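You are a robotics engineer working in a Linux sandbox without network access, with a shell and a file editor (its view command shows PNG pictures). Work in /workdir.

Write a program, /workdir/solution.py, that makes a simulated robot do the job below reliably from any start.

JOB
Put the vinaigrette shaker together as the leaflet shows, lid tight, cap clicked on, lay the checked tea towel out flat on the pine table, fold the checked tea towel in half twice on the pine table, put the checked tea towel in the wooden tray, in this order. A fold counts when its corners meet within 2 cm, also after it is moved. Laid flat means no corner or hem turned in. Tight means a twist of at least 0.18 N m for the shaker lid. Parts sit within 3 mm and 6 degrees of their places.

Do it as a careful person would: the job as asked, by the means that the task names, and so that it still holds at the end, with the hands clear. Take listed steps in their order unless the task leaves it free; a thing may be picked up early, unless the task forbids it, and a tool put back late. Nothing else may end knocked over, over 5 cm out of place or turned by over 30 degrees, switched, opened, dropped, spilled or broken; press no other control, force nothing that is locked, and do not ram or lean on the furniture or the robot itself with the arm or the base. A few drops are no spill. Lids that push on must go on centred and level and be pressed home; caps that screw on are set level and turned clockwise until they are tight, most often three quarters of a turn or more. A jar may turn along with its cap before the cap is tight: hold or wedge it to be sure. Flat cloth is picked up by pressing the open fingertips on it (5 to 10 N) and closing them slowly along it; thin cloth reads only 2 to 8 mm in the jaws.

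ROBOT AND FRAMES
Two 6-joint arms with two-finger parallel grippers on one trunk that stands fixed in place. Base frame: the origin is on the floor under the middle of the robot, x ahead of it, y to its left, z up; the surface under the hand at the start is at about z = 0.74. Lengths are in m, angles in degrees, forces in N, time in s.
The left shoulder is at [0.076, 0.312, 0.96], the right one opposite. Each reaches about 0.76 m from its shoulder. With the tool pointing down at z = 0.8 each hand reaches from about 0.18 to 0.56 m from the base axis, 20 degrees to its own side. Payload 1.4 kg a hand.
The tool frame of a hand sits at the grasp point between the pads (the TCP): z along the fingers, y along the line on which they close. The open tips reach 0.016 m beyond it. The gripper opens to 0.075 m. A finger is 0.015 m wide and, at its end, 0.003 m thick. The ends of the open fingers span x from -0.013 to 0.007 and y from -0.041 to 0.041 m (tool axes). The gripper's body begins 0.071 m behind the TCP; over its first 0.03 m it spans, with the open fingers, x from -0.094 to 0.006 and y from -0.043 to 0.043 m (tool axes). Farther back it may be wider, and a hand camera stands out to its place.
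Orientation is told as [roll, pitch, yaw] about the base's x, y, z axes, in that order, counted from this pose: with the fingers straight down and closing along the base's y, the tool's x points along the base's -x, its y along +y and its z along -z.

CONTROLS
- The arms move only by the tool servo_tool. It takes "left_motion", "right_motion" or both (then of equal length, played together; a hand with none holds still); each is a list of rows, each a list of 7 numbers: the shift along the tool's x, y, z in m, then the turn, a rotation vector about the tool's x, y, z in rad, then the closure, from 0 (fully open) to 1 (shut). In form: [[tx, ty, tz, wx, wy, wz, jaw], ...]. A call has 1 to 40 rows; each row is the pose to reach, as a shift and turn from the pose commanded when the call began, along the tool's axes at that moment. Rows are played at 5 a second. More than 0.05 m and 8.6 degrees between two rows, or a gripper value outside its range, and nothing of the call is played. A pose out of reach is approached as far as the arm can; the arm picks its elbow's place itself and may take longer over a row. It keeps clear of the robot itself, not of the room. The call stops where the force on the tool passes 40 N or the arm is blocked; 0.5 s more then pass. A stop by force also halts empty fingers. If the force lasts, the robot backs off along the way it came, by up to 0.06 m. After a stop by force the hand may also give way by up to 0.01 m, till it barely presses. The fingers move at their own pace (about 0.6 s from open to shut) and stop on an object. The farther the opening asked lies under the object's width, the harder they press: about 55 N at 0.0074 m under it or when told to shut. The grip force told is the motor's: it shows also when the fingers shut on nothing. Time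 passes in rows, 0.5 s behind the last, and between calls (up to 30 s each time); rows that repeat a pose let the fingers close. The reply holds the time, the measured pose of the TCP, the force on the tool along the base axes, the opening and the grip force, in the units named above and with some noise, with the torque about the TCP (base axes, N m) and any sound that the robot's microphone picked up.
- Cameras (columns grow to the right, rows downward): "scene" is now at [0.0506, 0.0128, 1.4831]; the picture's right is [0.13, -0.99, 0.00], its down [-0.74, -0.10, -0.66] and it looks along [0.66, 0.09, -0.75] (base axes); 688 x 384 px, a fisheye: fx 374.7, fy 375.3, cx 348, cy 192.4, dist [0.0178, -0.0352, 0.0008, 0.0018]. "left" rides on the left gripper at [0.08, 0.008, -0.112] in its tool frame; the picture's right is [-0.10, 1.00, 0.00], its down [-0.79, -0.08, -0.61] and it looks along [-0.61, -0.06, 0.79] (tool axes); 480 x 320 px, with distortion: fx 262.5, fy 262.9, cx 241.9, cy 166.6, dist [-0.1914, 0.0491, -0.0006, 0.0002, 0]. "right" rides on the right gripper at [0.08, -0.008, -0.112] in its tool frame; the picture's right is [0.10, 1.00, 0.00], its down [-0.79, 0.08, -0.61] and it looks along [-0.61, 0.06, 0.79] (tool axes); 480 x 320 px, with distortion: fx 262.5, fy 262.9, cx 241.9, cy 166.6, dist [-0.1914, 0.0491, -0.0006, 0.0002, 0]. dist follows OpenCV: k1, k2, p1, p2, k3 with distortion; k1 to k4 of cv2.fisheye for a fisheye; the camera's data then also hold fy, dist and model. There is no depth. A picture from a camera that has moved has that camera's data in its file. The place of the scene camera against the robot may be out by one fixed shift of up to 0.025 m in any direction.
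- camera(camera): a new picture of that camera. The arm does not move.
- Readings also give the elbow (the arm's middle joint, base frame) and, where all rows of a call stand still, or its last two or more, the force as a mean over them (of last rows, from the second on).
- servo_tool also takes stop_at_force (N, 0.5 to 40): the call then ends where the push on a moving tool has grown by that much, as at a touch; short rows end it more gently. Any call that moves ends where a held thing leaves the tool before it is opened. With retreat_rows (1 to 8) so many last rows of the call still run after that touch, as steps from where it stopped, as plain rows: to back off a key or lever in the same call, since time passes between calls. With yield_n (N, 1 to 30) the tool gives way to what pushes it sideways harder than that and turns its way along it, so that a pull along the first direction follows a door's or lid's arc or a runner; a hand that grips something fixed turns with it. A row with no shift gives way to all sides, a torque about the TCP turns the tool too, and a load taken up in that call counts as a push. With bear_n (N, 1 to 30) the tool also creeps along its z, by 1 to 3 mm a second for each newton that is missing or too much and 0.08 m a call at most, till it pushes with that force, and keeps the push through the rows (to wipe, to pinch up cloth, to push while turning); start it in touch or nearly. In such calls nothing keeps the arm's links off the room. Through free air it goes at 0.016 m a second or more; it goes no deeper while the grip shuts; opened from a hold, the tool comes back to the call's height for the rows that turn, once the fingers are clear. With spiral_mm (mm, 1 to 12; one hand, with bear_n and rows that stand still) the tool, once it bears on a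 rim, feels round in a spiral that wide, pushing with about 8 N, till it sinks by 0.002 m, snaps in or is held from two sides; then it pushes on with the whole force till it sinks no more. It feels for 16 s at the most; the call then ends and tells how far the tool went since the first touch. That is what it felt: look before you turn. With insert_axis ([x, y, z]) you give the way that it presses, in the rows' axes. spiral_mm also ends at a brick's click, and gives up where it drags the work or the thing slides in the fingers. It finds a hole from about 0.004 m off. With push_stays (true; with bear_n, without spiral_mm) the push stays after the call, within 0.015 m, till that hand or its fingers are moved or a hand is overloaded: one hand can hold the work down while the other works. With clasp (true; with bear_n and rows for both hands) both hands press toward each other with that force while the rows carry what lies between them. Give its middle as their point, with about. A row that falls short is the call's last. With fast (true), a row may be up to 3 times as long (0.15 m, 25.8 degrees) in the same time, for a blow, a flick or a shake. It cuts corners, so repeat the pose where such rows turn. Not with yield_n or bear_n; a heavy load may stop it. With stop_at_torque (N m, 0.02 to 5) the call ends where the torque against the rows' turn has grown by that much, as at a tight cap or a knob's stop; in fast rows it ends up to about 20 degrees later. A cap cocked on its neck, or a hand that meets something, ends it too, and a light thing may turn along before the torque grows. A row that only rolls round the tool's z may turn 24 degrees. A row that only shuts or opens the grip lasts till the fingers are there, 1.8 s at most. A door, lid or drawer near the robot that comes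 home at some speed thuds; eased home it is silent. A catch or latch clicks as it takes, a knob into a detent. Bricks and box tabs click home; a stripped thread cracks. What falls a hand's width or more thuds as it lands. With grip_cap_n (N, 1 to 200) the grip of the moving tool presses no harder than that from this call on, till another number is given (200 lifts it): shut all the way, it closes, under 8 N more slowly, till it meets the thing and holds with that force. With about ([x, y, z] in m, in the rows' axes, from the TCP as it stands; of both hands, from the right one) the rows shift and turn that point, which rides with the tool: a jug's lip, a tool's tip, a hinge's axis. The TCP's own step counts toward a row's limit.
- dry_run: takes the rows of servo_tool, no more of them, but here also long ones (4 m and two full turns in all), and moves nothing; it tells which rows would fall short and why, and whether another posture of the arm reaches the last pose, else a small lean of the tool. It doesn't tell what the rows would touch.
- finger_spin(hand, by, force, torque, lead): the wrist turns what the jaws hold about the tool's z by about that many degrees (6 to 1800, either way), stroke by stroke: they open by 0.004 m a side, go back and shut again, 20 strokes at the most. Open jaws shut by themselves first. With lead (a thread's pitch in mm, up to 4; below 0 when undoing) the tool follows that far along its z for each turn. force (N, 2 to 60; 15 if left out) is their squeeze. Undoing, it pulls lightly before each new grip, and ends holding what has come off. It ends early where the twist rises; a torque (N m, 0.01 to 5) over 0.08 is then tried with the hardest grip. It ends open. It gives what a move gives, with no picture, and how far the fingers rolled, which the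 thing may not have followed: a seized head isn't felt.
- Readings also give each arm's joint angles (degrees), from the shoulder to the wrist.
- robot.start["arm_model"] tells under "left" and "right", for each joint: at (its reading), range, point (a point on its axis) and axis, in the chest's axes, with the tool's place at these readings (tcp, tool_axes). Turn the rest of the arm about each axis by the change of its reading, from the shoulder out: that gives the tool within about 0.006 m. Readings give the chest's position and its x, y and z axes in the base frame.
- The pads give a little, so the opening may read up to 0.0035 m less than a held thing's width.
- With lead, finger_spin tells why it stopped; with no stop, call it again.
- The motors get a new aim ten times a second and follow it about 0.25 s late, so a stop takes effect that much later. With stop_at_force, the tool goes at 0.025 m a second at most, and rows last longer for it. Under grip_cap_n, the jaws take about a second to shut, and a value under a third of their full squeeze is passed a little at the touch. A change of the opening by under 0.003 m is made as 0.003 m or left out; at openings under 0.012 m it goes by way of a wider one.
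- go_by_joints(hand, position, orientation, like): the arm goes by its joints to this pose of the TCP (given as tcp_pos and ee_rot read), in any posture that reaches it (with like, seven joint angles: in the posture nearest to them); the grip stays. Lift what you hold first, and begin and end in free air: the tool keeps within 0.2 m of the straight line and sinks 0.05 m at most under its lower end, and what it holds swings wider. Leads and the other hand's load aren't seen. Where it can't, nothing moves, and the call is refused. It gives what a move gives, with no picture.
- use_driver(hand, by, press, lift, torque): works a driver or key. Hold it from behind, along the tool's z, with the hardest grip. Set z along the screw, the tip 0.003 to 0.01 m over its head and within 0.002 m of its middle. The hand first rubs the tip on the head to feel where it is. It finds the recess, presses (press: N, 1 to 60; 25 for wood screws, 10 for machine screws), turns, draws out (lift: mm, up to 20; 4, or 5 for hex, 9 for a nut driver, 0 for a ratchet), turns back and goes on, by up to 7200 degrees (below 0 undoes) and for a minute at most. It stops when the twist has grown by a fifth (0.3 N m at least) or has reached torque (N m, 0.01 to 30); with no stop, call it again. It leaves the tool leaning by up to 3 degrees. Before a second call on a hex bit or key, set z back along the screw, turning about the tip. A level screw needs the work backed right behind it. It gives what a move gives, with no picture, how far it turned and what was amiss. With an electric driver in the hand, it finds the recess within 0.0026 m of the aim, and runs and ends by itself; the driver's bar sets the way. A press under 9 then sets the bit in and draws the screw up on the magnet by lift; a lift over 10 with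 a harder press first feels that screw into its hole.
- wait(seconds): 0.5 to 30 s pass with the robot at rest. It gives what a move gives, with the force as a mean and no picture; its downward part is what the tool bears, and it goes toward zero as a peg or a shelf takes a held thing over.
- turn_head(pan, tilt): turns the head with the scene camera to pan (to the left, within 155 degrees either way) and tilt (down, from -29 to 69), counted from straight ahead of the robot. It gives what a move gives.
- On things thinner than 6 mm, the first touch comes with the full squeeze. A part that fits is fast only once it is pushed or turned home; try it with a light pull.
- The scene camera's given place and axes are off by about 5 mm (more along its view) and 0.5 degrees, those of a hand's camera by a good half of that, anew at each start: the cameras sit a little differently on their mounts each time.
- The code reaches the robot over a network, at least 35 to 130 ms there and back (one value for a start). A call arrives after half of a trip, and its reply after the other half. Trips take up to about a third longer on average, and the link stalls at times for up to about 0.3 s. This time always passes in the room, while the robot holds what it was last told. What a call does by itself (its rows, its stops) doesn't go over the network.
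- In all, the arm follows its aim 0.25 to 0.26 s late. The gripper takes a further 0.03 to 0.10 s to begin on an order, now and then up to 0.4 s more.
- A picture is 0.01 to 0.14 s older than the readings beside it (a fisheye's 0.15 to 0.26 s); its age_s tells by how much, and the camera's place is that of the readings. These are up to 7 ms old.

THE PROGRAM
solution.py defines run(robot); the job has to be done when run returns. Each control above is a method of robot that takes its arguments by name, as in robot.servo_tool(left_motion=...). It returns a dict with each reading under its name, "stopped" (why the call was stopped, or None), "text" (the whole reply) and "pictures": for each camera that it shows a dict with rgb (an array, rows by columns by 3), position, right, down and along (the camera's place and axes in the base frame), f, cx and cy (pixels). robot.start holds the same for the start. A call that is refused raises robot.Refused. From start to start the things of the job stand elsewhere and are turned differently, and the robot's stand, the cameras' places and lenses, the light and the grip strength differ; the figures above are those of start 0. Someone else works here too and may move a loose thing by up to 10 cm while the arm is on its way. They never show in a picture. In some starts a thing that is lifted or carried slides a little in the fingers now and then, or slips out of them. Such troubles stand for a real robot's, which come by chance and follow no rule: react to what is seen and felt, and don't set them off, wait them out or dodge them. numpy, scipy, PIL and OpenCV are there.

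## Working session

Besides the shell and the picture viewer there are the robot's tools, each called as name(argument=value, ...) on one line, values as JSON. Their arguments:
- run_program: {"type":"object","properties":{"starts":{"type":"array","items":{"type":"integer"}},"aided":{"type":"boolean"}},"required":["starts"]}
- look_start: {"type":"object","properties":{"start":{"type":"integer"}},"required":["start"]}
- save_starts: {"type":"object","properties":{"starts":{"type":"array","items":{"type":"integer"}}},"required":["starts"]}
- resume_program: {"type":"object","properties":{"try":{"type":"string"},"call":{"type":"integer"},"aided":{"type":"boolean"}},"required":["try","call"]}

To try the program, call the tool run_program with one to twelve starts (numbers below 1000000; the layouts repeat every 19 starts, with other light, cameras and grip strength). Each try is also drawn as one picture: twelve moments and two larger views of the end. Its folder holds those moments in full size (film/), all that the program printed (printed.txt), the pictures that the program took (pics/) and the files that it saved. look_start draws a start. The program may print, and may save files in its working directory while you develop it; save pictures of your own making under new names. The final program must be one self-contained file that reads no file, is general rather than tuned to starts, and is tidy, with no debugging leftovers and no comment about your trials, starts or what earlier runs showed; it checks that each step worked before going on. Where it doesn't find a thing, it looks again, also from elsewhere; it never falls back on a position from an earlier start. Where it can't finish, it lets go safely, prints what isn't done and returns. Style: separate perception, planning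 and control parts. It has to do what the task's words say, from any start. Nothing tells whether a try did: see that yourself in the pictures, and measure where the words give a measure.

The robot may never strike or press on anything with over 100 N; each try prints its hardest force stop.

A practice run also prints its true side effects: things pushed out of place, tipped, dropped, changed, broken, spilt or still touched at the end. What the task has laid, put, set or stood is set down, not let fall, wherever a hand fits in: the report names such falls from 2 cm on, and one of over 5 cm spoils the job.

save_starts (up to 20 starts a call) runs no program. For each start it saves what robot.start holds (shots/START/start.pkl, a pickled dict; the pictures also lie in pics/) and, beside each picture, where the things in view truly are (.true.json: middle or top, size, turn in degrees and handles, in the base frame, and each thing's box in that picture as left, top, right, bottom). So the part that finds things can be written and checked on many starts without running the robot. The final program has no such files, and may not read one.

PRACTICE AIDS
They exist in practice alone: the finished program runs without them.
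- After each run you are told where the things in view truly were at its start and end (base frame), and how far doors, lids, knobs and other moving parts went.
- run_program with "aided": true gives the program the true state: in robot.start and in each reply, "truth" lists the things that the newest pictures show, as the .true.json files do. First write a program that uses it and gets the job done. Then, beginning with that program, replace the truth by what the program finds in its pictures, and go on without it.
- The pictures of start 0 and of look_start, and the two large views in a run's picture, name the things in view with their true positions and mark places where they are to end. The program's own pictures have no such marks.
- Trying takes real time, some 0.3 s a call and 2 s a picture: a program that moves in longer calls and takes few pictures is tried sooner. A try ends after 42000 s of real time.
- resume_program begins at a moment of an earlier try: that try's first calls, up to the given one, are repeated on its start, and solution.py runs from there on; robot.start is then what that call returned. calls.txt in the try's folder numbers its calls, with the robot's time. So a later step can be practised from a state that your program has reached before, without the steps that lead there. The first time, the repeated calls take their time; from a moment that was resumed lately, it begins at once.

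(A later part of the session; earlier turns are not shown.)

```bash
cd /workdir/dev; cat a7.py | cut -c1-250; timeout 100 python3 a7.py | cut -c1-200 | head -120
```

```text
from env import *
out=pickle.load(open('/tmp/landed.pkl','rb'))
if len(out[0])==5:
    new=[];last=None
    for r,n,cl,c,after in out:
        if r!=last: L=load_log(r,False); last=r; k=[k for k in L['states'] if k.startswith('laid')][0]; S=unplain(pickle.loads(L['states'][k][1]))
        arms=S[0]
        for a in arms: a.read(L['calls'][n-2][2])
        new.append((r,n,cl,c,after,[a.pose.to_base(TIPS) for a in arms],[a.chain.balls(a.q) for a in arms]))
    pickle.dump(new,open('/tmp/landed.pkl','wb')); out=new
rows=[]
for r,n,cl,c,after,held,balls in out:
    T=[]; sol_dev.trace=lambda *a,**k:T.append(a[1:])
    t=cl.tuck(held,balls); B=held[0][0]<0.4
    rows.append((B,t,f"{r[9:]}:{n} {min(t*1000,999):.0f} "+' '.join(w for w in after.split()[1:] if w[0] not in ('Nn' if B else 'Ff') and not w.endswith('.'))))
for x in sorted(rows): print(x[2].replace(', ',' '))
213:421 1 aA 0.98
191:653 2 aA 0.98
203:397 2 bA 0.88 NL(53,17,z14) left15
199:400 2 aA 0.85
211:415 2 bA 0.97
194:686 2 aA 0.91
193:681 2 bA 0.88
199:313 2 bA 0.86
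194:751 3 aA 0.95
199:514 3 aA 0.83
199:722 3 aA 0.89
217:408 3 bA 0.99
209:401 4 bA 0.96
191:402 5 aA 0.97
204:656 6 aA 0.92
205:462 6 bA 0.93 NR(20,2,z1) right29
190:396 6 aA 0.96
206:530 11 aA 0.89
200:699 11 bA 0.91
193:548 11 aA 0.93
192:432 11 bA 0.99
192:776 12 aA 0.98
193:477 15 bA 0.91 NL(12,4,z19)
193:390 16 aA 0.93 NL(21,0,z13)
204:476 16 aA 0.9 NR(-5,19,z9) right10
212:451 16 aA 0.97
205:348 16 bA 0.91 NR(8,28,z1) right32
204:540 17 bA 0.92 NR(6,21,z27) right10
213:367 19 oA 0.97 NR(18,-4,z1)
206:440 21 aA 0.9 NL(18,-1,z28)
204:693 22 bA 0.95
212:702 27 oA 0.88
197:636 32 bA 0.84 NR(10,52,z30) right33
197:570 33 bA 0.81 NR(6,45,z30) NL(10,7,z15) right33
197:700 37 bA 0.82 NR(-1,79,z1) right78
200:765 55 aA 0.78 NL(84,24,z3) left46
204:320 62 oA 0.83
203:564 85 oA 0.7
203:726 -0 oB 0.79 FR(-3,10,z6) right31
216:389 0 oB 0.96
200:372 0 oB 0.97
215:651 0 oB 0.94
190:365 1 oB 0.92 right9
210:642 1 oB 0.97
208:361 1 oB 0.84
214:639 1 oB 0.93
200:666 1 oB 0.88 FL(41,2,z1)
204:737 1 aB 0.97
192:741 1 oB 0.92
207:351 1 oB 0.98
197:670 1 bB 0.88 FR(15,65,z11) right45
201:348 2 oB 0.93
193:335 2 oB 0.97 FR(9,10,z21)
191:369 2 oB 0.94
204:445 2 oB 0.87
191:615 2 oB 0.9
193:515 2 bB 0.93
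194:383 2 oB 0.96
204:581 3 aB 0.94
192:395 3 oB 0.91 right13
197:738 3 bB 0.8 FL(-6,78,z8) FR(67,1,z14) left84
204:508 3 bB 0.81
193:578 4 aB 0.84 FL(27,-3,z16) FR(3,13,z1) left31
193:715 4 aB 0.97
197:538 5 oB 0.82 FR(38,100,z6) right55
200:732 5 aB 0.9 FL(44,10,z1)
206:490 5 aB 0.89 FL(56,1,z1) FR(26,22,z2) far33
193:425 6 aB 0.81 FL(19,-1,z11) FR(14,25,z1) left16
206:399 8 oB 0.87 FL(58,-6,z1) FR(58,-7,z1) far34
194:809 8 aB 0.92 FL(24,-5,z6) FR(30,-10,z1) far19
209:520 9 aB 0.98 FR(17,3,z1)
209:478 9 aB 0.93 FL(55,7,z1) FR(33,1,z1) far20
197:398 9 oB 0.77 FL(46,4,z7) left40
194:653 10 oB 0.94 FR(25,-5,z1)
199:266 11 oB 0.89 FL(33,1,z1) FR(14,23,z7)
205:383 11 aB 0.93 FR(2,68,z4) right29
212:385 12 aB 0.95 FL(20,-2,z1) FR(16,4,z7)
194:719 12 aB 0.83 FL(35,-2,z1) FR(72,-6,z1) far56
199:436 13 aB 0.91 FL(25,3,z1) FR(64,5,z1) far14
203:438 15 aB 0.88 FL(53,2,z10)
215:519 15 oB 0.82 FL(34,169,z6) left60
212:545 16 aB 0.96 FR(41,27,z1)
199:594 18 oB 0.74 FL(61,10,z6) FR(19,-3,z1) left66
193:652 18 oB 0.9 FL(26,-3,z9) FR(41,-2,z1) far9
205:425 19 aB 0.91 FR(-1,56,z1) right28
205:495 21 bB 0.8 FR(2,58,z1) right29
209:349 21 oB 0.9 FR(55,11,z1) right30
206:621 21 oB 0.92 FR(2,29,z23)
199:690 21 oB 0.87 FR(17,-2,z1)
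203:647 23 oB 0.66
208:280 23 oB 0.77
215:566 25 bB 0.74 FL(47,167,z16) left56
199:483 26 aB 0.89 FL(25,2,z1) FR(63,4,z1) far16
197:605 28 bB 0.88 FR(24,94,z5) right38
208:452 29 oB 0.7
199:366 29 aB 0.88 FL(24,3,z1) FR(58,0,z1) far17
211:376 30 oB 0.84 FR(5,34,z6) right28
212:341 31 oB 0.95 FR(65,38,z1)
208:629 31 oB 0.71 FL(47,-2,z8)
205:799 34 oB 0.91 FL(20,22,z23) FR(61,6,z2)
203:261 34 oB 0.53
203:339 41 oB 0.9 FL(-21,19,z57)
205:317 47 oB 0.88 FR(24,128,z1) right38
203:477 51 bB 0.65
217:366 74 oB 0.8 FR(3,69,z1) right71
197:303 93 oB 0.56
201:394 999 bAT 0.24
```

```bash
cd /workdir/dev; cat src/52_shaker.py
```

```text
def holds(arm, kind):
    """Whether the opening is that of fingers which have a proper hold of this kind of part."""
    least, most = (0.023, 0.0276) if kind is CAP else (1.6 * kind.radius - 0.003, 2 * kind.radius + 0.004)
    return least < arm.opening < most


class PartHandler:
    """Finds, carries and sets down the shaker's parts with the left hand."""

    def __init__(self, rig, layout, views):
        self.rig, self.arm, self.layout = rig, rig.left, layout
        self.parts = find_parts((BOTTLE, STRAINER, LID, CAP), views, layout)
        self.held, self.taken_at = None, None

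    def room(self, *without):
        return Room(self.layout, [part for kind, part in self.parts.items() if kind not in without])

    def shot(self):
        return Cues(self.rig.look(self.arm), self.layout)

    def shots_of(self, part):
        shots = []
        for pose in close_viewpoints(self.arm, part, self.room()):
            self.rig.travel(self.arm, pose, hold=3, gap=WIDEST)
            shots.append(self.shot())
        return shots

    def search(self, kind):
        """Yields where a part may be: where it was, then what views from near the board suggest, then views from all over."""
        if kind in self.parts:
            yield self.parts.pop(kind)
        views, known = [], [part for part in self.parts.values() if part.pose.p[2] < TABLE + 0.05]
        for wide in (False, True):
            for pose in search_viewpoints(self.arm, self.layout.board, wide):
                self.rig.travel(self.arm, pose, hold=3)
                views.append(self.rig.look(self.arm))
            park(self.rig, self.arm)
            views.append(self.rig.look())
            for _ in range(4 if wide else 1):
                if part := find_parts([kind], views, self.layout, known).get(kind):
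                    known.append(part)
                    yield part

    def locate(self, kind):
        """Measures a loose part from close by, and searches for it if it is not where it was."""
        fits = []
        for guess in self.search(kind):
            part, support = fit_any_way(guess, self.shots_of(guess), self.layout.board)
            trace("located", kind.name, support, part.middle, part.tilt, verdict(part))  #DBG
            fits.append((-support if support > 0.8 * kind.doubt else math.inf, part))
            if support > kind.doubt:
                break
        if (part := best(fits)) is None:
            raise Trouble(f"the {kind.name} is not to be found")
        self.parts[kind] = part
        return part

    def grasp(self, kind, pose):
        """Takes hold of a part with the tool at this pose, after a last look at it."""
        rig, arm, part = self.rig, self.arm, self.parts[kind]
        if pose is None:
            raise Trouble(f"there is no way to take the {kind.name}")
        rig.travel(arm, pose.raised(0.04), hold=3, gap=gap_for(kind))
        spread = vec(4, 4, 4 if 60 < part.tilt < 120 else 2 if kind is SHAKER else 0.5, 1, 1)
        seen, support = fit_part(part, [self.shot()], spread, (8, 5, 3, 2))
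        shift = at_height(seen.middle - part.middle, 0) * (support > 0.55 * kind.doubt)
        trace("last look", support, (seen.middle - part.middle) * 1000)  #DBG
        if support < (0.35 if part.fallen else 0.55 if part.tilt > 10 else 0.7) * kind.doubt or norm(shift) > 0.01:
            raise Trouble(f"the {kind.name} is no longer where it was")
        pose = pose.shifted(shift)
        rig.straight({arm: pose.raised(0.006)}, pace=0.012)
        rig.settle({arm: pose.raised(0.006)}, within=0.0025)
        rig.straight({arm: pose}, least=3)
        grip = grip_on(part, arm.pose.shifted(-shift))
        rig.grip([arm], 2 * kind.radius, rows=7, hold=0, grip_cap_n=GRASPS[kind].force)
        rig.grip([arm], 0, hold=5)
        trace("gripped", arm.opening, (arm.pose.p - pose.p) * 1000)  #DBG
        if not holds(arm, kind):
            self.let_go(kind)
            raise Trouble(f"the {kind.name} is not in the fingers as it should be")
        self.held, self.taken_at = Part(kind, grip), pose
        del self.parts[kind]

    def pick(self, kind, pose):
        self.grasp(kind, pose)
        self.rig.straight({self.arm: self.arm.target.raised(0.04)}, pace=0.012)

    def in_hand(self, hand=None):
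        return Part(self.held.kind, (hand or self.arm.pose).then(self.held.pose))

    def measure_held(self, shot):
        """Brings the place of the held part in the fingers up to date."""
        part = self.in_hand(shot.view.hand)
        seen, support = fit_held(part, shot)
        trace("held", support, shot.view.hand.to_local(seen.middle) * 1000, angle_between(seen.axis, part.axis), verdict(seen))  #DBG
        if support > 0.7 * part.kind.doubt:
            self.held = Part(part.kind, shot.view.hand.inverse().then(seen.pose))

    def carry(self, goal, target=None, roll=None):
        """Brings the held part over its goal, which lies on the part `target` if one is given.

        Looks at both there and returns the tool's pose that sets it down.
        """
        kind, room = self.held.kind, self.room(target.kind) if target else self.room()
        pose = None
        for rise in (0.06 if target else 0.03, None):
            pose = plan_placing(self.arm, self.held.pose, goal, room, roll) or (None if target else pose)
            if pose is None:
                raise Trouble(f"there is no way to set the {kind.name} down")
            if rise is None:
                return pose
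            roll = self.arm.joints_for(pose)[5]
            self.rig.travel(self.arm, overhead(self.arm, pose, pose.p[2] + rise), hold=3)
            shot = self.shot()
            self.measure_held(shot)
            if target:
                shot.hide(self.in_hand(shot.view.hand))
                seen, support = fit_part(target, [shot], vec(3, 3, 0.3, 0.1, 0.1), (8, 5, 3, 2))
                shift = at_height(seen.middle - target.middle, 0)
                trace("target", support, shift * 1000, verdict(seen))  #DBG
                if support < 0.6 * target.kind.doubt or norm(shift) > 0.01:
                    raise Trouble(f"the {target.kind.name} is no longer where it was")
                goal = Part(kind, goal.pose.shifted(shift))

    def lower(self, pose, force, above=0.012):
        """Goes down through a pose till the tool bears on something. Returns its height over the pose."""
        rig, arm = self.rig, self.arm
        rig.straight({arm: pose.raised(above)}, pace=0.012)
        rig.settle({arm: pose.raised(above)})
        for height in np.arange(above - 0.004, -0.02, -0.004):
            rig.straight({arm: pose.raised(height)}, pace=0.004, free=False)
            if arm.force[2] > force:
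                break
        trace("lowered", (arm.pose.p - pose.p) * 1000, arm.force)  #DBG
        return arm.pose.p[2] - pose.p[2]

    def push(self, force):
        """Presses straight down from where the tool bears."""
        arm = self.arm
        here = arm.target.raised(arm.pose.p[2] - arm.target.p[2]) if not arm.load.any() else arm.target
        self.rig.follow({arm: [here]}, push={arm: -UP * force}, least=4)
        if (lacking := force - arm.force[2]) > 4:
            self.rig.follow({arm: [here]}, push={arm: -UP * (force + min(lacking, 10))}, least=2, free=False)
        trace("pushed", (arm.pose.p - here.p) * 1000, arm.force)  #DBG

    def slip_on(self, pose, above):
        """Lowers the held part over a neck; where it catches on the rim, tries a little aside."""
        for ahead, aside in ((0, 0), (1, 0), (-1, 0), (0, 1), (0, -1)):
            shift = at_height(pose.R @ vec(ahead, aside, 0), 0) * 0.0025
            if self.lower(pose.shifted(shift), 5, above) < 0.006:
                return
        raise Trouble(f"the {self.held.kind.name} catches on the rim")

    def let_go(self, kind):
        rig, arm = self.rig, self.arm
        if self.held:
            self.parts[kind], self.held = self.in_hand(), None
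        rig.relax(arm)
        rig.grip([arm], gap_for(kind), rows=3)
        rig.straight({arm: leant_into_reach(arm, arm.target.backed(0.03).raised(0.015), 1) or arm.target}, pace=0.012)

    def put(self, goal, roll=None):
        """Sets the held part down on the table or the board."""
        self.lower(self.carry(goal, roll=roll), 4)
        part = self.in_hand()
        self.let_go(goal.kind)
        self.parts[goal.kind] = resting(part if goal.fallen else part_at(goal.kind, part.middle), at_height(part.middle, goal.surface()[:, 2].min()))

    def upright(self, kind):
        """Measures a loose part, and first stands it up if it has fallen."""
        for _ in range(5):
            part = self.locate(kind)
            if not part.fallen:
                return part
            move = plan_raising(self.arm, part, self.room(kind))
            self.pick(kind, move and move.grasp)
            self.put(move.goal, self.arm.joints_for(move.placing)[5])
        raise Trouble(f"the {kind.name} does not stay upright")

    def put_back(self):
        """Sets the held part down on a free place: upright if that can be done, else as it was taken."""
        kind, room = self.held.kind, self.room()
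        self.rig.travel(self.arm, overhead(self.arm, self.arm.target))
        try:
            self.put(standing(kind, next(sites(self.arm, room, self.in_hand()))))
        except Dropped:
            raise
        except Trouble:
            self.rig.travel(self.arm, self.taken_at.raised(0.03))
            self.lower(self.taken_at, 4)
            self.let_go(kind)


class ShakerJob(PartHandler):
    """Assembles the shaker; the right hand holds the bottle for the last twist."""

    TIGHT = 0.28

    def steps(self):
        return self.insert_strainer, self.start_lid, self.tighten_lid, self.fit_cap

    def free_hands(self):
        """Sets down whatever is held, so that a step can be begun again."""
        with contextlib.suppress(Trouble):
            if self.rig.right.gap < WIDEST:
                self.release_bottle()
        for _ in range(2):
            with contextlib.suppress(Trouble):
                if self.held:
                    self.rig.grip([self.arm], 0, hold=5)
                if self.held and holds(self.arm, self.held.kind):
                    self.put_back()
        self.held = None
        withdraw(self.rig)

    def base(self, kind, leeway=math.inf):
        """The bottle with what is on it so far, standing level and freshly measured.

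        It is moved to a good site if that is more than `leeway` off, or if it stands in the way to a fallen part.
        """
        for _ in range(3):
            base, room = self.upright(kind), self.room(kind)
            site = plan_stand(self.arm, room) if kind is SHAKER else next(sites(self.arm, room, base))
            if leeway < math.inf and any(part.fallen and norm((part.middle - base.middle)[:2]) < 0.1 for part in self.parts.values()):
                leeway = 0.02
            if base.tilt < 5 and norm(base.pose.p - site) < leeway:
                return base
            self.pick(kind, plan_grasp(self.arm, base, room))
            self.put(standing(kind, site))
            leeway = math.inf
        raise Trouble(f"the {kind.name} does not stand")

    def join(self, base, part, whole):
        """Takes note that a part has become one with its base."""
        del self.parts[base.kind], self.parts[part.kind]
        self.parts[whole] = standing(whole, at_height(part.pose.p, base.pose.p[2]))

    def bring(self, seat, target, roll=None):
        """Fetches a part and returns the tool's pose that seats it, with the part held over that."""
        part = self.upright(seat.kind)
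        self.pick(seat.kind, plan_grasp(self.arm, part, self.room(seat.kind)))
        return self.carry(seat, target, roll)

    def inspect(self, seat):
        """The part that was fitted to this seat, with how far it lies off: sideways and upward."""
        self.parts.pop(seat.kind, None)
        part, support = fit_seated(seat, self.shots_of(seat))
        offset = part.middle - seat.middle
        trace("inspected", seat.kind.name, support, offset * 1000, part.tilt, verdict(part))  #DBG
        if support < 0.85 * seat.kind.doubt:
            raise Trouble(f"the {seat.kind.name} is not on the shaker")
        self.parts[seat.kind] = part
        return part, norm(offset[:2]), offset[2]

    def press(self, part, force, gap):
        """Presses a fitted part with the fingertips, one of them on its higher side."""
        arm = self.arm
        out = arm.outward(part.top)
        yaw = out + wrap(bearing(part.axis) + 90 - out, 180) * (part.tilt > 3)
        pose = reaching(arm, part.top, yaw).backed(0.016)
        self.rig.travel(arm, pose.raised(0.025), gap=gap, grip_cap_n=10)
        self.lower(pose, 4)
        self.push(force)
        self.rig.relax(arm)
        self.rig.straight({arm: pose.raised(0.03)}, pace=0.012)

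    def take_off(self, part):
        """Lifts off a part that sits askew, so that the step can be begun again."""
        self.pick(part.kind, plan_grasp(self.arm, part, self.room(part.kind, BOTTLE, SHAKER)))
        raise Trouble(f"the {part.kind.name} does not go home")

    def press_home(self, seat, forces, gap):
        for force in (*forces, None):
            part, aside, above = self.inspect(seat)
            if aside < 0.004 and above < (0.0018 if force else 0.0035) and part.tilt < 5:
                return part
            if force is None or aside > 0.01:
                self.take_off(part)
            self.press(part, force, gap)

    def insert_strainer(self):
        bottle = self.base(BOTTLE, 0.02)
        seat = standing(STRAINER, bottle.at(STRAINER_SEAT))
        self.lower(self.bring(seat, bottle), 5, above=0.017)
        self.let_go(STRAINER)
        self.join(bottle, self.press_home(seat, (14, 20, 25), 0.026), OPEN_SHAKER)

    def stroke(self, angle):
        """Turns the held lid clockwise, pressed so that the bottle does not turn along."""
        rig, arm = self.rig, self.arm
        self.push(18)
        z0 = arm.pose.p[2]  #DBG
        rig.follow({arm: screwing(arm, self.in_hand(arm.target).middle, angle) or [arm.target]}, push={arm: -UP * 18})
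        trace("stroke", (arm.pose.p[2] - z0) * 1000, arm.q[5], arm.force, arm.torque)  #DBG

    def run_down(self):
        self.stroke(2 * STROKE)
        self.let_go(self.held.kind)

    def start_lid(self):
        bottle = self.base(OPEN_SHAKER, 0.5)
        seat = standing(LID, bottle.at(LID_SEAT + 1.5 * THREAD_PITCH))
        self.slip_on(self.bring(seat, bottle, -STROKE), 0.024)
        for _ in range(3):
            self.run_down()
            lid, _, above = self.inspect(seat)
            if above < 0.003 and lid.tilt < 6:
                return self.join(bottle, lid, SHAKER)
            self.grasp(LID, screwing_grasp(self.arm, seat.at(GRASPS[LID].height), -1))
            self.stroke(-2 * STROKE)
        raise Trouble("the lid sits cocked")

    def take_by_lid(self):
        point = self.base(SHAKER).at(GRASPS[SHAKER].height + 0.002)
        self.grasp(SHAKER, screwing_grasp(self.arm, point))

    def tighten_lid(self):
        """Runs the lid down, then lifts the shaker to where the right hand can hold the bottle."""
        rig, left, right = self.rig, self.rig.left, self.rig.right
        self.take_by_lid()
        self.run_down()
        self.take_by_lid()
        rig.straight({left: left.target.raised(0.04)}, pace=0.012)
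        rig.travel(left, screwing_grasp(left, MEETING))
        hold = bottle_hold(right, self.in_hand())
        rig.follow({right: [hold.backed(0.07).raised(0.06), hold.backed(0.07)]}, gap=WIDEST)
        rig.straight({right: hold}, pace=0.015)
        rig.grip([right], 0, hold=7, grip_cap_n=40)
        trace("holding", right.opening, right.force, left.force, left.torque, right.torque)  #DBG
        if not holds(right, BOTTLE):
            raise Trouble("the right hand has not got hold of the bottle")
        tight = any(self.twist(regrip) for regrip in (False, True, True))
        self.release_bottle()
        self.put(standing(SHAKER, plan_stand(left, self.room())))
        if not tight:
            raise Trouble("the lid does not come tight")

    def twist(self, regrip):
        """Turns the lid in small steps against the right hand. Tells whether both felt it come tight."""
        rig, left, right = self.rig, self.rig.left, self.rig.right
        if regrip:
            rig.grip([left], WIDEST, rows=2)
            rig.follow({left: screwing(left, self.in_hand(left.target).middle, -STROKE - left.q[5])})
            rig.grip([left], 0, hold=7)
        idle = np.array([left.torque[2], -right.torque[2]])
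        while poses := screwing(left, self.in_hand(left.target).middle, 5):
            rig.follow({left: poses}, free=False)
            twist = np.array([left.torque[2], -right.torque[2]]) - idle
            trace("twist", left.q[5], twist, level=1 if twist.max() > 0.15 else 2)  #DBG
            if twist.min() > self.TIGHT:
                rig.follow({left: screwing(left, self.in_hand(left.target).middle, -4)}, free=False)
                return True
        return False

    def release_bottle(self):
        rig, right = self.rig, self.rig.right
        rig.grip([right], WIDEST, rows=3)
        rig.straight({right: right.target.backed(0.07)}, pace=0.015)
        rig.follow({right: [right.target.raised(0.06), parking(right)]})

    def fit_cap(self):
        shaker = self.base(SHAKER, 0.15)
        seat = standing(CAP, shaker.at(CAP_SEAT))
        self.slip_on(self.bring(seat, shaker), 0.02)
        self.rig.sounds.clear()
        for force in (12, 18, 24, 30):
            clicked = self.clicked()
            self.push(force)
            if clicked:
                break
        self.let_go(CAP)
        cap, aside, above = self.inspect(seat)
        if aside < 0.004 and not self.clicked():
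            self.press(cap, 33, 0.0)
            cap, aside, above = self.inspect(seat)
        if aside > 0.006 or max(aside, above) > 0.003 and not self.clicked():
            self.take_off(cap)
        self.join(shaker, cap, SHAKER)

    def clicked(self):
        return any("snap" in sound or "click" in sound for sound in self.rig.sounds)
```

```bash
cd /workdir/dev; awk -F'[][]' '$2>=60 && $2<=386' ../runs/139_start219/trace.txt | grep -vE "settle|aim " | cut -c1-170 | head -90
```

```text
[62] located bottle 0.719 [0.443 0.114 0.8  ] 0.0009088 err [-0.7  0.9  0.4] t0/0
[66] located strainer 0.8637 [0.387 0.343 0.752] 16.5 err [-4.   1.4  0.1] t16/17
[68] last look 0.7506 [ 0.053 -1.104  0.134]
[72] gripped 0.0475 [-1.411 -3.131 -1.534]
[76] held 0.43 [-0.041 -0.28  20.323] 0.2676 err [-1.7 -1.1 -6.7] t1/1
[76] target 0.7519 [-1.804 -1.407  0.   ] err [-2.5 -0.5  0.4] t0/0
[79]    > stopped in row 12 (left hand): the held thing left the tool; the commanded pose is now the measured one
[88] located bottle 0.3501 [0.443 0.114 0.802] 175.1 err [-1.8  1.3  2.2] t175/0
[90] last look 0.3558 [-3.187 -2.979 -0.005]
[96] gripped 0.0546 [5.715 0.47  1.117]
[99] held 0.2268 [10.379  0.127 -1.43 ] 4.026 err [-5.2  3.2 -8.6] t77/103
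[112] lowered [ 8.943 -2.201 -0.379] [-3.2   1.26  7.71]
[120] located bottle 0.4854 [0.46  0.112 0.767] 89.37 err [-4.9  0.2 -0.5] t89/90
[122] last look 0.5089 [-3.183  2.096 -1.466]
[126] gripped 0.0544 [0.77  0.028 0.51 ]
[130] held 0.4942 [-5.48   0.367  7.72 ] 0.3995 err [-2.2  2.3  4.1] t1/2
[137] lowered [-1.629  0.788  3.889] [-3.98  0.58  4.45]
[145] located bottle 0.6816 [0.43  0.121 0.8  ] 0.0004366 err [-0.9  1.6  0.1] t0/0
[155] find strainer 0.8182 0.7445 [0.298 0.092 0.749] 175.5
[159] located strainer 0.8263 [0.297 0.094 0.748] 178.3 err [-2.6  1.5  0.9] t178/180
[161] last look 0.4552 [-1.873 -3.867 -0.351]
[167] gripped 0.0475 [0.571 1.517 0.217]
[171] held 0.7233 [ 6.657  0.032 15.613] 1.023 err [-2.8 -2.8 -3.3] t88/89
[179] lowered [ 0.705  0.453 -1.015] [-2.   -3.42  5.02]
[187] located strainer 0.2412 [0.388 0.378 0.748] 178.5 err [ 2.5 17.2  0.7] t178/180
[198] find strainer 0.5266 0.6848 [0.382 0.36  0.748] 178.5
[198] find strainer 0.3859 0.2231 [ 0.429 -0.109  0.752] 167.3
[198] find strainer 0.3687 0.235 [ 0.368 -0.144  0.757] 154.6
[202] located strainer 0.8754 [0.382 0.362 0.748] 177.9 err [-3.8  0.9  1. ] t178/180
[204] last look 0.7151 [-0.274 -0.487  0.563]
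[210] gripped 0.0473 [2.443 2.232 0.17 ]
[213] held 0.6999 [-3.065 -0.443 19.105] 12.03 err [ 0.3 -1.6 -2.5] t101/102
[218] lowered [ 2.259  0.187 -0.059] [-2.19 -0.93  5.61]
[226] located strainer 0.6965 [0.409 0.379 0.752] 167.4 err [-4.3  0.8  5.2] t167/180
[228] last look 0.6312 [-1.518 -0.475 -0.946]
[232] gripped 0.0404 [-1.407  0.285 -1.831]
[236] held 0.6615 [-2.943 -0.145 18.54 ] 10.19 err [-3.   0.2  0.4] t177/179
[244] lowered [-1.427  2.033 -5.19 ] [-0.41  0.05  6.57]
[252] located strainer 0.8796 [0.368 0.441 0.748] 177.2 err [-4.3 -0.4  1.4] t177/180
[254] last look 0.3891 [-4.438 -1.226 -1.412]
[259] gripped 0.0471 [-0.283  1.067  0.005]
[262] held 0.3353 [ 1.827 -0.521 17.295] 5.897 err [-3.8 -0.  -1. ] t86/147
[271] lowered [-0.896 -0.064 -2.181] [-1.77 -2.55  4.75]
[279] located strainer 0.8628 [0.371 0.438 0.749] 177 err [-3.7  1.2  1.6] t177/180
[281] last look 0.4446 [-6.952 -3.317 -0.679]
[287] gripped 0 [-0.272  2.268  0.186]
[290] TROUBLE 637 the strainer is not in the fingers as it should be ['bring', 'upright', 'pick']
[297] located bottle 0.666 [0.43  0.121 0.8  ] 0.000391 err [-1.   1.8  0.1] t0/0
[301] located strainer 0.1116 [0.369 0.436 0.751] 171.3 err [-26.4 -13.3   3.5] t171/180
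[312] find strainer 0.4048 0.7723 [0.39  0.444 0.749] 176
[312] find strainer 0.396 0.2637 [ 0.425 -0.111  0.759] 147.1
[312] find strainer 0.3822 0.2345 [ 0.367 -0.143  0.757] 153.8
[316] located strainer 0.8826 [0.391 0.45  0.748] 177.6 err [-3.6  1.4  1.2] t178/180
[318] last look 0.412 [-3.714 -1.951 -0.456]
[324] gripped 0.0001 [-0.496  1.91   0.639]
[327] TROUBLE 720 the strainer is not in the fingers as it should be ['bring', 'upright', 'pick']
[334] located bottle 0.6563 [0.431 0.121 0.8  ] 0.0005344 err [-0.1  1.7  0.1] t0/0
[338] located strainer 0.1211 [0.388 0.456 0.746] 172.8 err [-27.9  -6.7  -1.1] t173/180
[349] find strainer 0.3772 0.2421 [ 0.429 -0.114  0.757] 153.9
[349] find strainer 0.3665 0.2646 [ 0.366 -0.146  0.756] 155.5
[349] find strainer 0.3197 0.04046 [0.359 0.225 0.761] 162.1
[363] find strainer 0.4488 0.2331 [ 0.456 -0.098  0.748] 176.7
[363] find strainer 0.3781 0.7672 [0.412 0.461 0.748] 177
[363] find strainer 0.3549 0.2546 [ 0.359 -0.152  0.761] 140.2
[367] located strainer 0.9026 [0.412 0.465 0.748] 177.3 err [-3.7  1.9  1.3] t177/180
[369] last look 0.4165 [-3.413 -2.727 -0.478]
[379] gripped 0.0011 [-4.217  5.689 -1.137]
[382] TROUBLE 845 the strainer is not in the fingers as it should be ['bring', 'upright', 'pick']
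[385] SHAKER FAILED ", line 3903, in repeated
[385] checkpoint start_lid
[385] checkpoint tighten_lid
[385] checkpoint fit_cap
[386] shaker 851 lid[0.251, 0.28, 0.766]t0y120 cap[0.325, 0.056, 0.748]t0y-27
```

```bash
cd /workdir/dev; python3 q.py 4 0.8 139_start219:84-88:h 139_start219:161-171:h 139_start219:204-213:h 139_start219:254-262:h 139_start219:279-281:h; sed -n '/^class Grasp/,/^def plan_stand/p' src/30_planning.py; grep -n "^class \|^def \|^[A-Z_, ]* = " src/30_planning.py src/24_parts.py | cut -d: -f3- | cut -c1-60 | tr '\n' ';'
```

```text
10
class Grasp:
    """How a kind of part is taken: the TCP's height over its foot, and the squeeze."""
    height: float
    force: float


GRASPS = {BOTTLE: Grasp(0.105, 35), STRAINER: Grasp(0.0245, 20), LID: Grasp(0.02, 45), CAP: Grasp(0.02, 40),
          OPEN_SHAKER: Grasp(0.105, 35), SHAKER: Grasp(LID_SEAT + 0.02, 45)}


def gap_for(kind):
    return min(2 * kind.radius + 0.022, WIDEST)


def awkwardness(arm, pose, room, gap, rise=0.04, sink=0.0):
    """The cost of a pose that is come at from above, and aimed under by `sink` to press; infinite where it can't be used."""
    poses = (pose, pose.raised(rise))
    margin = min(arm.margin(each) for each in poses)
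    clearance = min(room.clearance(each, gap) for each in poses) if margin > 3 else 0
    if clearance < 0.005:
        return math.inf
    q = arm.joints_for(pose)
    spare = body_gaps(arm.chain.balls(q) - UP * sink).min()
    if spare < -0.004:
        return math.inf
    return 3 * max(1 - margin / 15, 0) + 4 * max(1 - clearance / 0.02, 0) + 6 * max(1 - spare / (0.03 - 0.7 * sink), 0) + abs(q[5]) / 120


def grasp_cost(arm, pose, room, kind):
    """The same for taking a part. As a last resort, the fingers may push the heaped towel aside."""
    cost = awkwardness(arm, pose, room, gap_for(kind))
    return cost if cost < math.inf else 12 + awkwardness(arm, pose, room.hard, gap_for(kind))


def best(options):
    """The choice of the cheapest (cost, choice), or None if none can be used."""
    cost, choice = min(options, key=lambda option: option[0], default=(math.inf, None))
    return choice if cost < math.inf else None


def spun(pose, angle):
    return Pose(pose.p, pose.R @ rotation(UP * angle))


def plan_grasp(arm, part, room):
    """The tool's pose for taking a part that stands or leans, or None."""
    options = []
    for (lean, aside), spin in itertools.product([(lean, 0) for lean in range(-30, 31, 10)] + [(-35, 0.005)], range(0, 360, 15)):
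        tips = Pose(vec(aside, 0, GRASPS[part.kind].height - 0.01), tool_axes(0, lean))
        pose = spun(part.pose, spin).then(tips.backed(0.01))
        options.append((grasp_cost(arm, pose, room, part.kind) + abs(lean) / 8 + 1000 * aside + 8 * abs(pose.R[2, 1]), pose))
    return best(options)


def plan_placing(arm, grip, goal, room, roll=None, step=5):
    """The tool's pose that puts a part, held at `grip` in the tool frame, in the place of `goal`.

    The part is round, so the tool may be anywhere about it: by choice at this wrist roll.
    """
    options = []
    for spin in range(0, 360, step):
        pose = goal.pose.turned(rotation(UP * spin), goal.middle).then(grip.inverse())
        cost = awkwardness(arm, pose, room, gap_for(goal.kind))
        if roll is not None and cost < math.inf:
            cost += abs(arm.joints_for(pose)[5] - roll) / 8
        options.append((cost, pose))
    return best(options)


def free_places(arm, room, radius, clear):
    """Level places, in easy reach, for a foot of this radius, with their costs: `clear` off all else is best."""
    layout = room.layout
    points = Grid((0.27, 0.52), (-0.15, 0.55), 0.01).points(TABLE).reshape(-1, 3)
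    edge, space = layout.board.distance(points), room.elbow_room(points)
    points[edge < 0, 2] += BOARD_HEIGHT
    reach = norm((points - arm.chain.base)[:, :2])
    usable = (abs(edge) > radius + 0.012) & (space > radius + 0.025) & (reach < 0.42) & (reach > 0.26)
    usable &= layout.at(points, grown(layout.bare, -22)) > 0
    costs = 40 * np.maximum(clear - space, 0) + 8 * abs(reach - 0.34)
    return points[usable], costs[usable]


def sites(arm, room, part):
    """A few places, the best first, on which to stand a part for the work: on the pine by choice, where it shows best."""
    points, costs = free_places(arm, room, BOTTLE.radius, 0.11)
    left_of_board = points[:, 1] > room.layout.board.centre[1]
    costs = costs + (0.7 if part.kind.tall else 2) * (points[:, 2] > TABLE) + 0.7 * left_of_board + 2 * norm((points - part.middle)[:, :2])
    for _ in range(3):
        yield (site := points[np.argmin(costs)])
        costs = costs + 10 * (norm(points - site) < 0.08)


def plan_stand(arm, room):
WIDEST = 0.075;OVERHEAD = 0.935;PLATFORM_FRONT, PLATFORM_TOP = 0.137, 0.89;def box_points(x, y, z):;BODY_BOXES = [((-0.095, 0.012), (-0.08, 0.08), (-0.16, -0.06;BODY_POINTS = np.vstack([box_points(*box) for box in BODY_BO;SNUG_BOXES = [((-0.095, 0.008), (-0.045, 0.045), (-0.16, -0.;SNUG_POINTS = np.vstack([box_points(*box) for box in SNUG_BO;BODY_CORNERS = np.array([corner for box in SNUG_BOXES for co;def gripper_points(gap):;def platform_gaps(points):;class Room:;def body_gaps(balls):;def arm_gaps(postures):;def arm_gap(arms, poses):;def leant_into_reach(arm, pose, margin=5, about=None):;def reaching(arm, point, yaw=None, lean=0.0):;def overhead(arm, pose, height=OVERHEAD):;def parking(arm):;def board_viewpoints(arm, board):;def tray_viewpoints(arm, tray):;def search_viewpoints(arm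, board, wide):;def close_viewpoints(arm, part, room):;class Grasp:;GRASPS = {BOTTLE: Grasp(0.105, 35), STRAINER: Grasp(0.0245, ;def gap_for(kind):;def awkwardness(arm, pose, room, gap, rise=0.04, sink=0.0):;def grasp_cost(arm, pose, room, kind):;def best(options):;def spun(pose, angle):;def plan_grasp(arm, part, room):;def plan_placing(arm, grip, goal, room, roll=None, step=5):;def free_places(arm, room, radius, clear):;def sites(arm, room, part):;def plan_stand(arm, room):;def standing(kind, foot):;class Move:;def fallen_grasps(arm, part, room, pitches, wanted):;def turned_in_hand(part, grasp, turn, place):;def raisings(arm, part, site, room):;def relayings(arm, part, site, room):;def plan_raising(arm, part, room):;STROKE, THREAD_PITCH = 105, 0.004;MEETING = vec(0.36, 0.22, 0.99);def screwing_grasp(arm, point, way=1):;def screwing(arm, centre, angle):;def bottle_hold(arm, shaker):;class Kind:;def on_bottle(name, kind, seat):;BOTTLE = Kind("bottle", ((0.028, 0.0), (0.028, 0.092), (0.02;LID_OUTLINE = ("teal", ((0.0277, 0.001), (0.0285, 0.0235), (;LID = Kind("lid", ((0.0295, 0.0), (0.0295, 0.023), (0.0095, ;STRAINER = Kind("strainer", ((0.019, 0.0), (0.0245, 0.008), ;CAP_RINGS = (0.0135, 0.0), (0.0135, 0.017);CAP = Kind("cap", CAP_RINGS, (("light", ((0.013, 0.017),)),);STRAINER_SEAT, LID_SEAT, CAP_SEAT = 0.112, 0.103, 0.1295;OPEN_SHAKER = on_bottle("bottle with the strainer", STRAINER;SHAKER = on_bottle("shaker", LID, LID_SEAT);HOLE_CIRCLE, HOLE_RADIUS = 0.0105, 0.0025;def ring_points(rings, count=48):;class Part:;def part_at(kind, middle, axis=UP):;class Cues:;def outline_of(view, pose, rings, spacing=4.0):;def joint_outline(view, pose, solids):;def shows_hollow(shot, part):;def contours_in(shot, part):;def fit_part(part, shots, spread, reaches=(9, 6, 4, 3, 2), r;def support_under(part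, board):;def resting(part, place):;def fit_resting(part, shots, board, reaches=(9, 6, 4, 3)):;ATTITUDES = {STRAINER: (0, 179), CAP: (0, 90, 179), LID: (0,;def gapes(shot, part):;def fit_any_way(part, shots, board):;def fit_seated(seat, shots):;def grip_on(part, hand):;def fit_held(part, shot):;SHELF = Grid((0.17, 0.68), (-0.30, 0.58), 0.002);def blurred(image, radius):;def around(image, radius):;def agreed(shots, cue, z, score, reach=0):;def teal_disc(shots, z):;def lid_scores(shots):;def tinted(shots, level):;def shaker_scores(shots):;def pierced_disc(shots, level):;def strainer_scores(shots):;def open_shaker_scores(shots):;def cap_scores(shots):;def bottle_scores(shots):;SCORES = {SHAKER: shaker_scores, LID: lid_scores, OPEN_SHAKE;def find_part(kind, shots, board, taken):;def find_parts(kinds, views, layout, known=()):;
```

View /workdir/view/a.png

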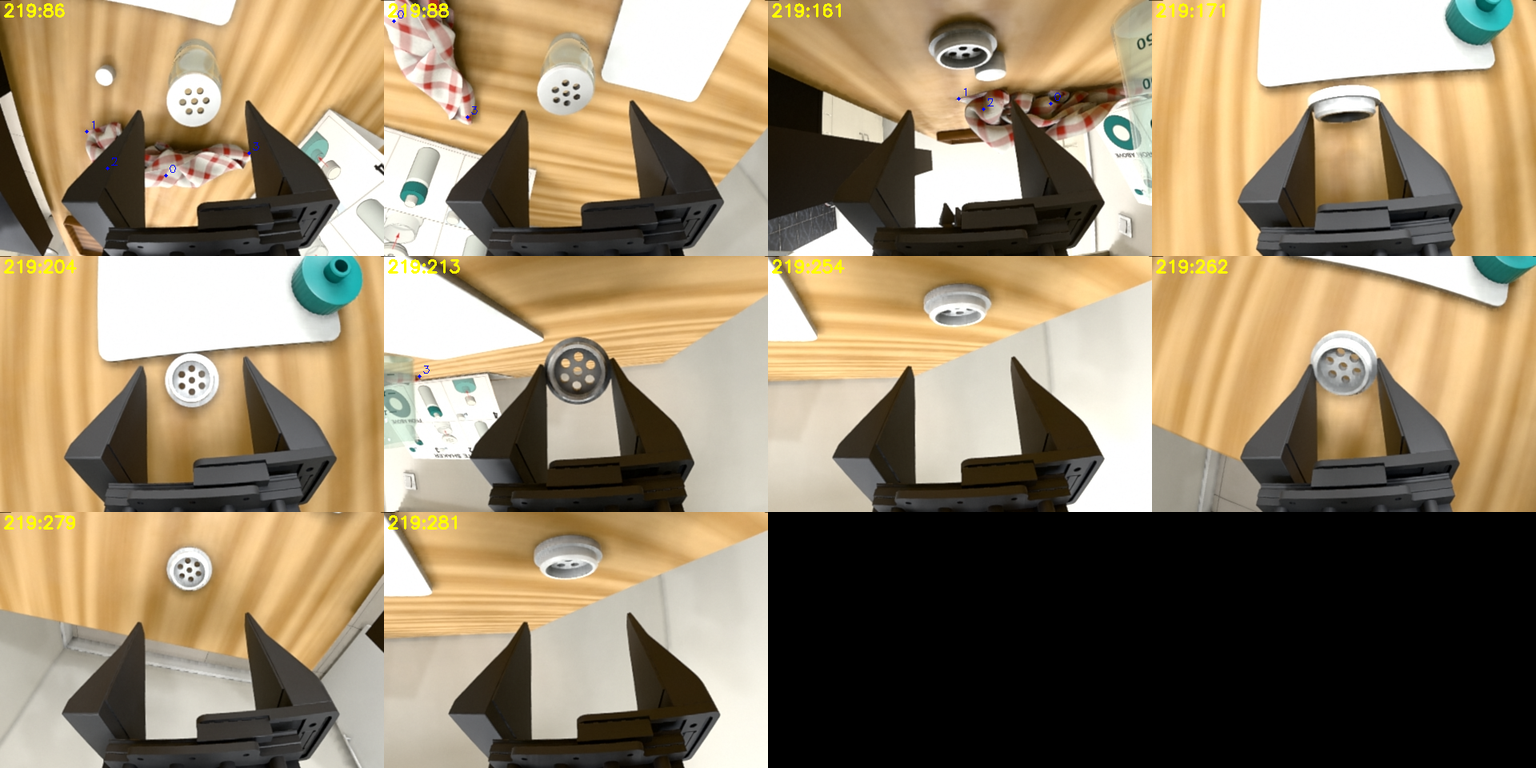

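```bash
cd /workdir/dev; awk -F'[][]' '$2>=215 && $2<=450' ../runs/139_start228/trace.txt | grep -vE "settle|aim |find |located shaker" | cut -c1-130 | head -60;  sed -n '/^class Move/,/^STROKE/p' src/30_planning.py;  sed -n '/^ATTITUDES/,/^def grip_on/p' src/24_parts.py; grep -nE "^(BOTTLE|STRAINER|CAP|LID) = " -A2 src/24_parts.py | cut -c1-200; sed -n '/^BODY_BOXES/,/^def platform_gaps/p' src/30_planning.py; echo; grep -E "located .*t[0-9]+/1[2-8][0-9]$" ../runs/13[3-9]_*/trace.txt | awk '{print $1,$3}' | sed 's/.trace.*\]//; s/..\/runs\///' | sort | uniq -c; ls -d ../runs/13[3-9]_* | wc -l
```

```text
[215] checkpoint fit_cap
[224] located cap 0.9722 [0.275 0.163 0.753] 23.12 err [-2.7  3.4  0.1] t23/23
[226] last look 0.7736 [-0.343 -0.161  0.009]
[230] gripped 0.0256 [-0.015  0.676 -0.907]
[232]    > stopped in row 6 (left hand): the held thing left the tool; the commanded pose is now the measured one
[232] TROUBLE 456 stopped in row 6 (left hand): the held thing left  ['bring', 'carry', 'travel']
[254] located cap 0.6153 [0.305 0.032 0.751] 168.6 err [-2.6  3.5  0.9] t169/173
[256] last look 0.5398 [-1.842 -2.062  0.443]
[260] gripped 0.025 [ 0.61  -0.699  0.584]
[264] held 0.7193 [ 2.234 -0.59  18.182] 0.2387 err [-1.9  0.6 -1.7] t169/179
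[272] lowered [ 0.743 -0.739 -3.821] [-0.29 -0.23  6.51]
[280] located cap 0.6921 [0.337 0.097 0.752] 160.5 err [-1.5  1.2  3.4] t160/180
[282] last look 0.6676 [-1.059 -0.886 -0.195]
[288] gripped 0.0253 [-0.192  0.902 -2.187]
[292] held 0.4779 [-4.182 -0.294  9.667] 0.225 err [-4.9  4.7 -0.5] t83/103
[299] lowered [ 4.466 -1.372 -0.854] [-3.79  2.52  6.38]
[307] located cap 0.8522 [0.347 0.109 0.754] 88.85 err [-2.8  2.   0.6] t89/90
[309] last look 0.7631 [-0.086  0.339 -3.03 ]
[314] gripped 0.0262 [-1.137  3.473 -2.671]
[318] held 0.4213 [3.007 0.178 8.782] 0.1888 err [-1.9  4.9 -3.1] t90/89
[324] lowered [ 1.01  -0.546 -4.164] [ 0.31 -0.05  4.59]
[332] located cap 0.5267 [0.404 0.271 0.759] 96.19 err [-2.1  2.6 -0.6] t96/90
[347] located cap 0.6077 [ 0.519 -0.006  0.755] 102.7 err [ 112.6 -273.7   -5.1] t103/90
[349] last look 0.2254 [-1.826 -3.466  1.18 ]
[354] gripped 0.0016 [ 4.348 -1.044  3.177]
[357] TROUBLE 726 the cap is not in the fingers as it should be ['bring', 'upright', 'pick']
[368] located cap 0.3375 [ 0.52  -0.014  0.753] 91.89 err [ 113.6 -282.3   -6.5] t92/90
[383] located cap 0.4568 [ 0.514 -0.053  0.755] 73.48 err [ 108.3 -321.5   -4.5] t73/90
[402] located cap 0.5494 [ 0.436 -0.023  0.753] 83.61 err [  30.4 -290.7   -7.2] t84/90
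[407] located cap 0.5857 [ 0.504 -0.01   0.753] 90.09 err [  98.4 -278.3   -6.5] t90/90
[411] located cap 0.4812 [ 0.558 -0.015  0.754] 92.22 err [ 152.2 -282.7   -6.2] t92/90
[416] located cap 0.4119 [ 0.43  -0.076  0.749] 1.136e-05 err [  24.4 -344.4  -11.4] t0/90
[419] last look 0.3893 [-1.268 -0.746 -2.79 ]
[424] gripped 0.0013 [ 2.992 -0.428 -0.595]
[427] TROUBLE 914 the cap is not in the fingers as it should be ['bring', 'upright', 'pick']
[438] located cap 0.6306 [ 0.502 -0.013  0.755] 80.34 err [  96.3 -281.1   -5.1] t80/90
[440] last look 0.2901 [-4.32   2.152 -3.398]
[446] gripped 0 [-0.575  1.478 -2.178]
[449] TROUBLE 967 the cap is not in the fingers as it should be ['bring', 'upright', 'pick']
class Move:
    """How a part is taken, how it is to lie afterward, and the tool's pose that sets it down so."""
    grasp: Pose
    goal: Part
    placing: Pose


def fallen_grasps(arm, part, room, pitches, wanted):
    """The usable (cost, grasp) choices across a fallen part, cheapest first.

    At a positive pitch the fingers point toward its foot.
    """
    kind, options = part.kind, []
    height = 0.07 if kind.tall else 0.013 if part.tilt < 120 else min(0.013, kind.height - 0.013)
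    ways = [bearing(-part.axis)] if part.tilt < 170 else range(0, 360, 30)
    for pitch, way, side in itertools.product(pitches, ways, (0, 180)):
        pose = Pose(part.at(height), tool_axes(way + side, pitch, way)).backed(0 if kind.tall else 0.009)
        options.append((grasp_cost(arm, pose, room, kind) + abs(pitch - wanted) / 20, pose))
    return sorted((option for option in options if option[0] < math.inf), key=lambda option: option[0])


def turned_in_hand(part, grasp, turn, place):
    """The part, taken with a grasp, turned by a rotation vector and set down on a place."""
    pose = grasp.then(grip_on(part, grasp))
    return resting(Part(part.kind, pose.turned(rotation(turn), pose.p)), place)


def raisings(arm, part, site, room):
    """The (cost, Move) choices that stand a fallen part on the site, or turn it at least a quarter toward that."""
    for cost, grasp in fallen_grasps(arm, part, room, range(30, 61, 5), 50)[:20]:
        for most in (105,) if part.kind.tall else (105, 97, 90) if part.kind is STRAINER else (105, 90, 78):
            goal = turned_in_hand(part, grasp, unit(np.cross(UP, grasp.R[:, 2])) * min(part.tilt, most), site)
            if placing := plan_placing(arm, grip_on(part, grasp), goal, room, step=20):
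                yield cost + awkwardness(arm, placing, room, gap_for(part.kind)) + (105 - most) / 4, Move(grasp, goal, placing)
                break


def relayings(arm, part, site, room):
    """The (cost, Move) choices that lay a lying part where, and turn it so that, it is easily raised."""
    kind, (points, costs) = part.kind, free_places(arm, room, 0.045, 0.1)
    for (cost, grasp), point in itertools.product(fallen_grasps(arm, part, room, range(-40, 41, 10), 0)[:3], points[np.argsort(costs)][:60:6]):
        for turn in (90, -90, 135, -135, 180):
            goal = turned_in_hand(part, grasp, UP * (arm.outward(point) + turn - bearing(part.axis)), point)
            placing = goal.pose.then(grip_on(part, grasp).inverse())
            level = len({room.layout.board.distance(goal.at(share * kind.height)) < 0.005 for share in (0, 0.5, 1)}) == 1
            if level and room.distance(goal.surface()) > 0.015 and awkwardness(arm, placing, room, gap_for(kind)) < 4:
                for later, _ in itertools.islice(raisings(arm, goal, site, room), 1):
                    yield cost + later, Move(grasp, goal, placing)


def plan_raising(arm, part, room):
    """The next Move toward standing a fallen part up, or None."""
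    for site in sites(arm, room, part):
        options = list(raisings(arm, part, site, room))
        if not any(cost < (5 if part.kind.tall else 16 if part.tilt < 170 else math.inf) for cost, _ in options):
            options += [(cost + 1, move) for cost, move in itertools.islice(relayings(arm, part, site, room), 8 if part.kind.tall else 2)]
        if options:
            return best(options)
    return None


STROKE, THREAD_PITCH = 105, 0.004
ATTITUDES = {STRAINER: (0, 179), CAP: (0, 90, 179), LID: (0, 90, 150)}


def gapes(shot, part):
    """Whether the upper end of a part is much darker in its middle than at its rim, and so is the open one."""
    rings = (part.middle + ring_points([(share * part.kind.radius, part.kind.height / 2)]) for share in (0.35, 0.85))
    middle, rim = (np.median(sample(shot.images["light"], shot.view.project(ring))) for ring in rings)
    return middle < 0.65 * rim


def fit_any_way(part, shots, board):
    """Like fit_resting, but tries the other ways in which the part can lie where the pictures leave a doubt."""
    def merit(fit):
        return fit[1] + 0.1 * any(shows_hollow(shot, fit[0]) for shot in shots) + 0.03 * (fit is first and kind.tall)

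    kind, first = part.kind, fit_resting(part, shots, board)
    guesses = [part_at(kind, part.middle, -part.axis)] if kind.tall and part.fallen or kind is BOTTLE and first[1] < 0.42 else []
    if kind is STRAINER or part.fallen or first[1] < (0.9 if kind is CAP else 0.75):
        for tilt, way in itertools.product(ATTITUDES.get(kind, ()), range(0, 360, 45)):
            if 0 < tilt < 170 or not way:
                guess = part_at(kind, first[0].middle, rotation(heading(way) * tilt) @ UP)
                guesses.append(resting(guess, at_height(guess.middle, support_under(guess, board))))
    part, support = max([first] + [fit_resting(guess, shots, board) for guess in guesses], key=merit)
    if kind is CAP and not 30 < part.tilt < 150 and all(gapes(shot, part) for shot in shots):
        part = part_at(kind, part.middle, rotation(heading(0) * 179) @ UP)
    return part, support


def fit_seated(seat, shots):
    """Fits a part that should be at its seat, and may have stayed on the rim beside it."""
    shifts = [np.zeros(3)] + [heading(way) * 0.012 + UP * 0.008 for way in range(0, 360, 60)]
    fits = [fit_part(Part(seat.kind, seat.pose.shifted(shift)), shots, vec(6, 6, 5, 10, 10)) for shift in shifts]
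    return fits[0] if fits[0][1] > seat.kind.doubt else max(fits, key=lambda fit: fit[1])


def grip_on(part, hand):
40:BOTTLE = Kind("bottle", ((0.028, 0.0), (0.028, 0.092), (0.0245, 0.1), (0.0245, 0.12)),
41-              (("glass", ((0.027, 0.0), (0.027, 0.094)), ((0.024, 0.1), (0.024, 0.119))), ("line", ((0.025, 0.119),))), 0.3)
42-LID_OUTLINE = ("teal", ((0.0277, 0.001), (0.0285, 0.0235), (0.009, 0.038)))
43:LID = Kind("lid", ((0.0295, 0.0), (0.0295, 0.023), (0.0095, 0.029), (0.0095, 0.038)),
44-           (LID_OUTLINE, ("hole", ((0.0053, 0.0365),))), fallen=(LID_OUTLINE,), hollow=0.0255)
45:STRAINER = Kind("strainer", ((0.019, 0.0), (0.0245, 0.008), (0.0245, 0.014)), (("light", ((0.0243, 0.014),)),), holes=True,
46-                fallen=(("pale", ((0.019, 0.0), (0.0243, 0.011), (0.0243, 0.014))),), hollow=0.0165)
47-CAP_RINGS = (0.0135, 0.0), (0.0135, 0.017)
48:CAP = Kind("cap", CAP_RINGS, (("light", ((0.013, 0.017),)),), aloft=(("plain", CAP_RINGS),), fallen=(("pale", CAP_RINGS),), hollow=0.0105)
49-STRAINER_SEAT, LID_SEAT, CAP_SEAT = 0.112, 0.103, 0.1295
50-OPEN_SHAKER = on_bottle("bottle with the strainer", STRAINER, STRAINER_SEAT)
BODY_BOXES = [((-0.095, 0.012), (-0.08, 0.08), (-0.16, -0.066)), ((0.02, 0.095), (-0.022, 0.022), (-0.14, -0.097))]
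BODY_POINTS = np.vstack([box_points(*box) for box in BODY_BOXES])
SNUG_BOXES = [((-0.095, 0.008), (-0.045, 0.045), (-0.16, -0.07)), ((-0.08, -0.008), (-0.08, 0.08), (-0.14, -0.09)), BODY_BOXES[1]]
SNUG_POINTS = np.vstack([box_points(*box) for box in SNUG_BOXES])[::3]
BODY_CORNERS = np.array([corner for box in SNUG_BOXES for corner in itertools.product(*box)])


def gripper_points(gap):
    """Points on the gripper, in the tool frame. Each finger is a wedge that widens backward."""
    fingers = []
    for z in np.arange(0.016, -0.066, -0.008):
        back = np.interp(z, (-0.065, -0.022, 0, 0.016), (-0.09, -0.04, -0.02, -0.009))
        for x in np.linspace(back, 0.006, int(-back / 0.009) + 2):
            fingers += [(x, side * (gap / 2 + out), z) for side in (-1, 1) for out in (0, 0.003 + 0.28 * (0.016 - z))]
    return np.vstack([fingers, BODY_POINTS])


def platform_gaps(points):

      2 136_start203 strainer
      3 137_start210 cap
      2 137_start210 lid
     10 139_start219 strainer
      2 139_start228 cap
51
```

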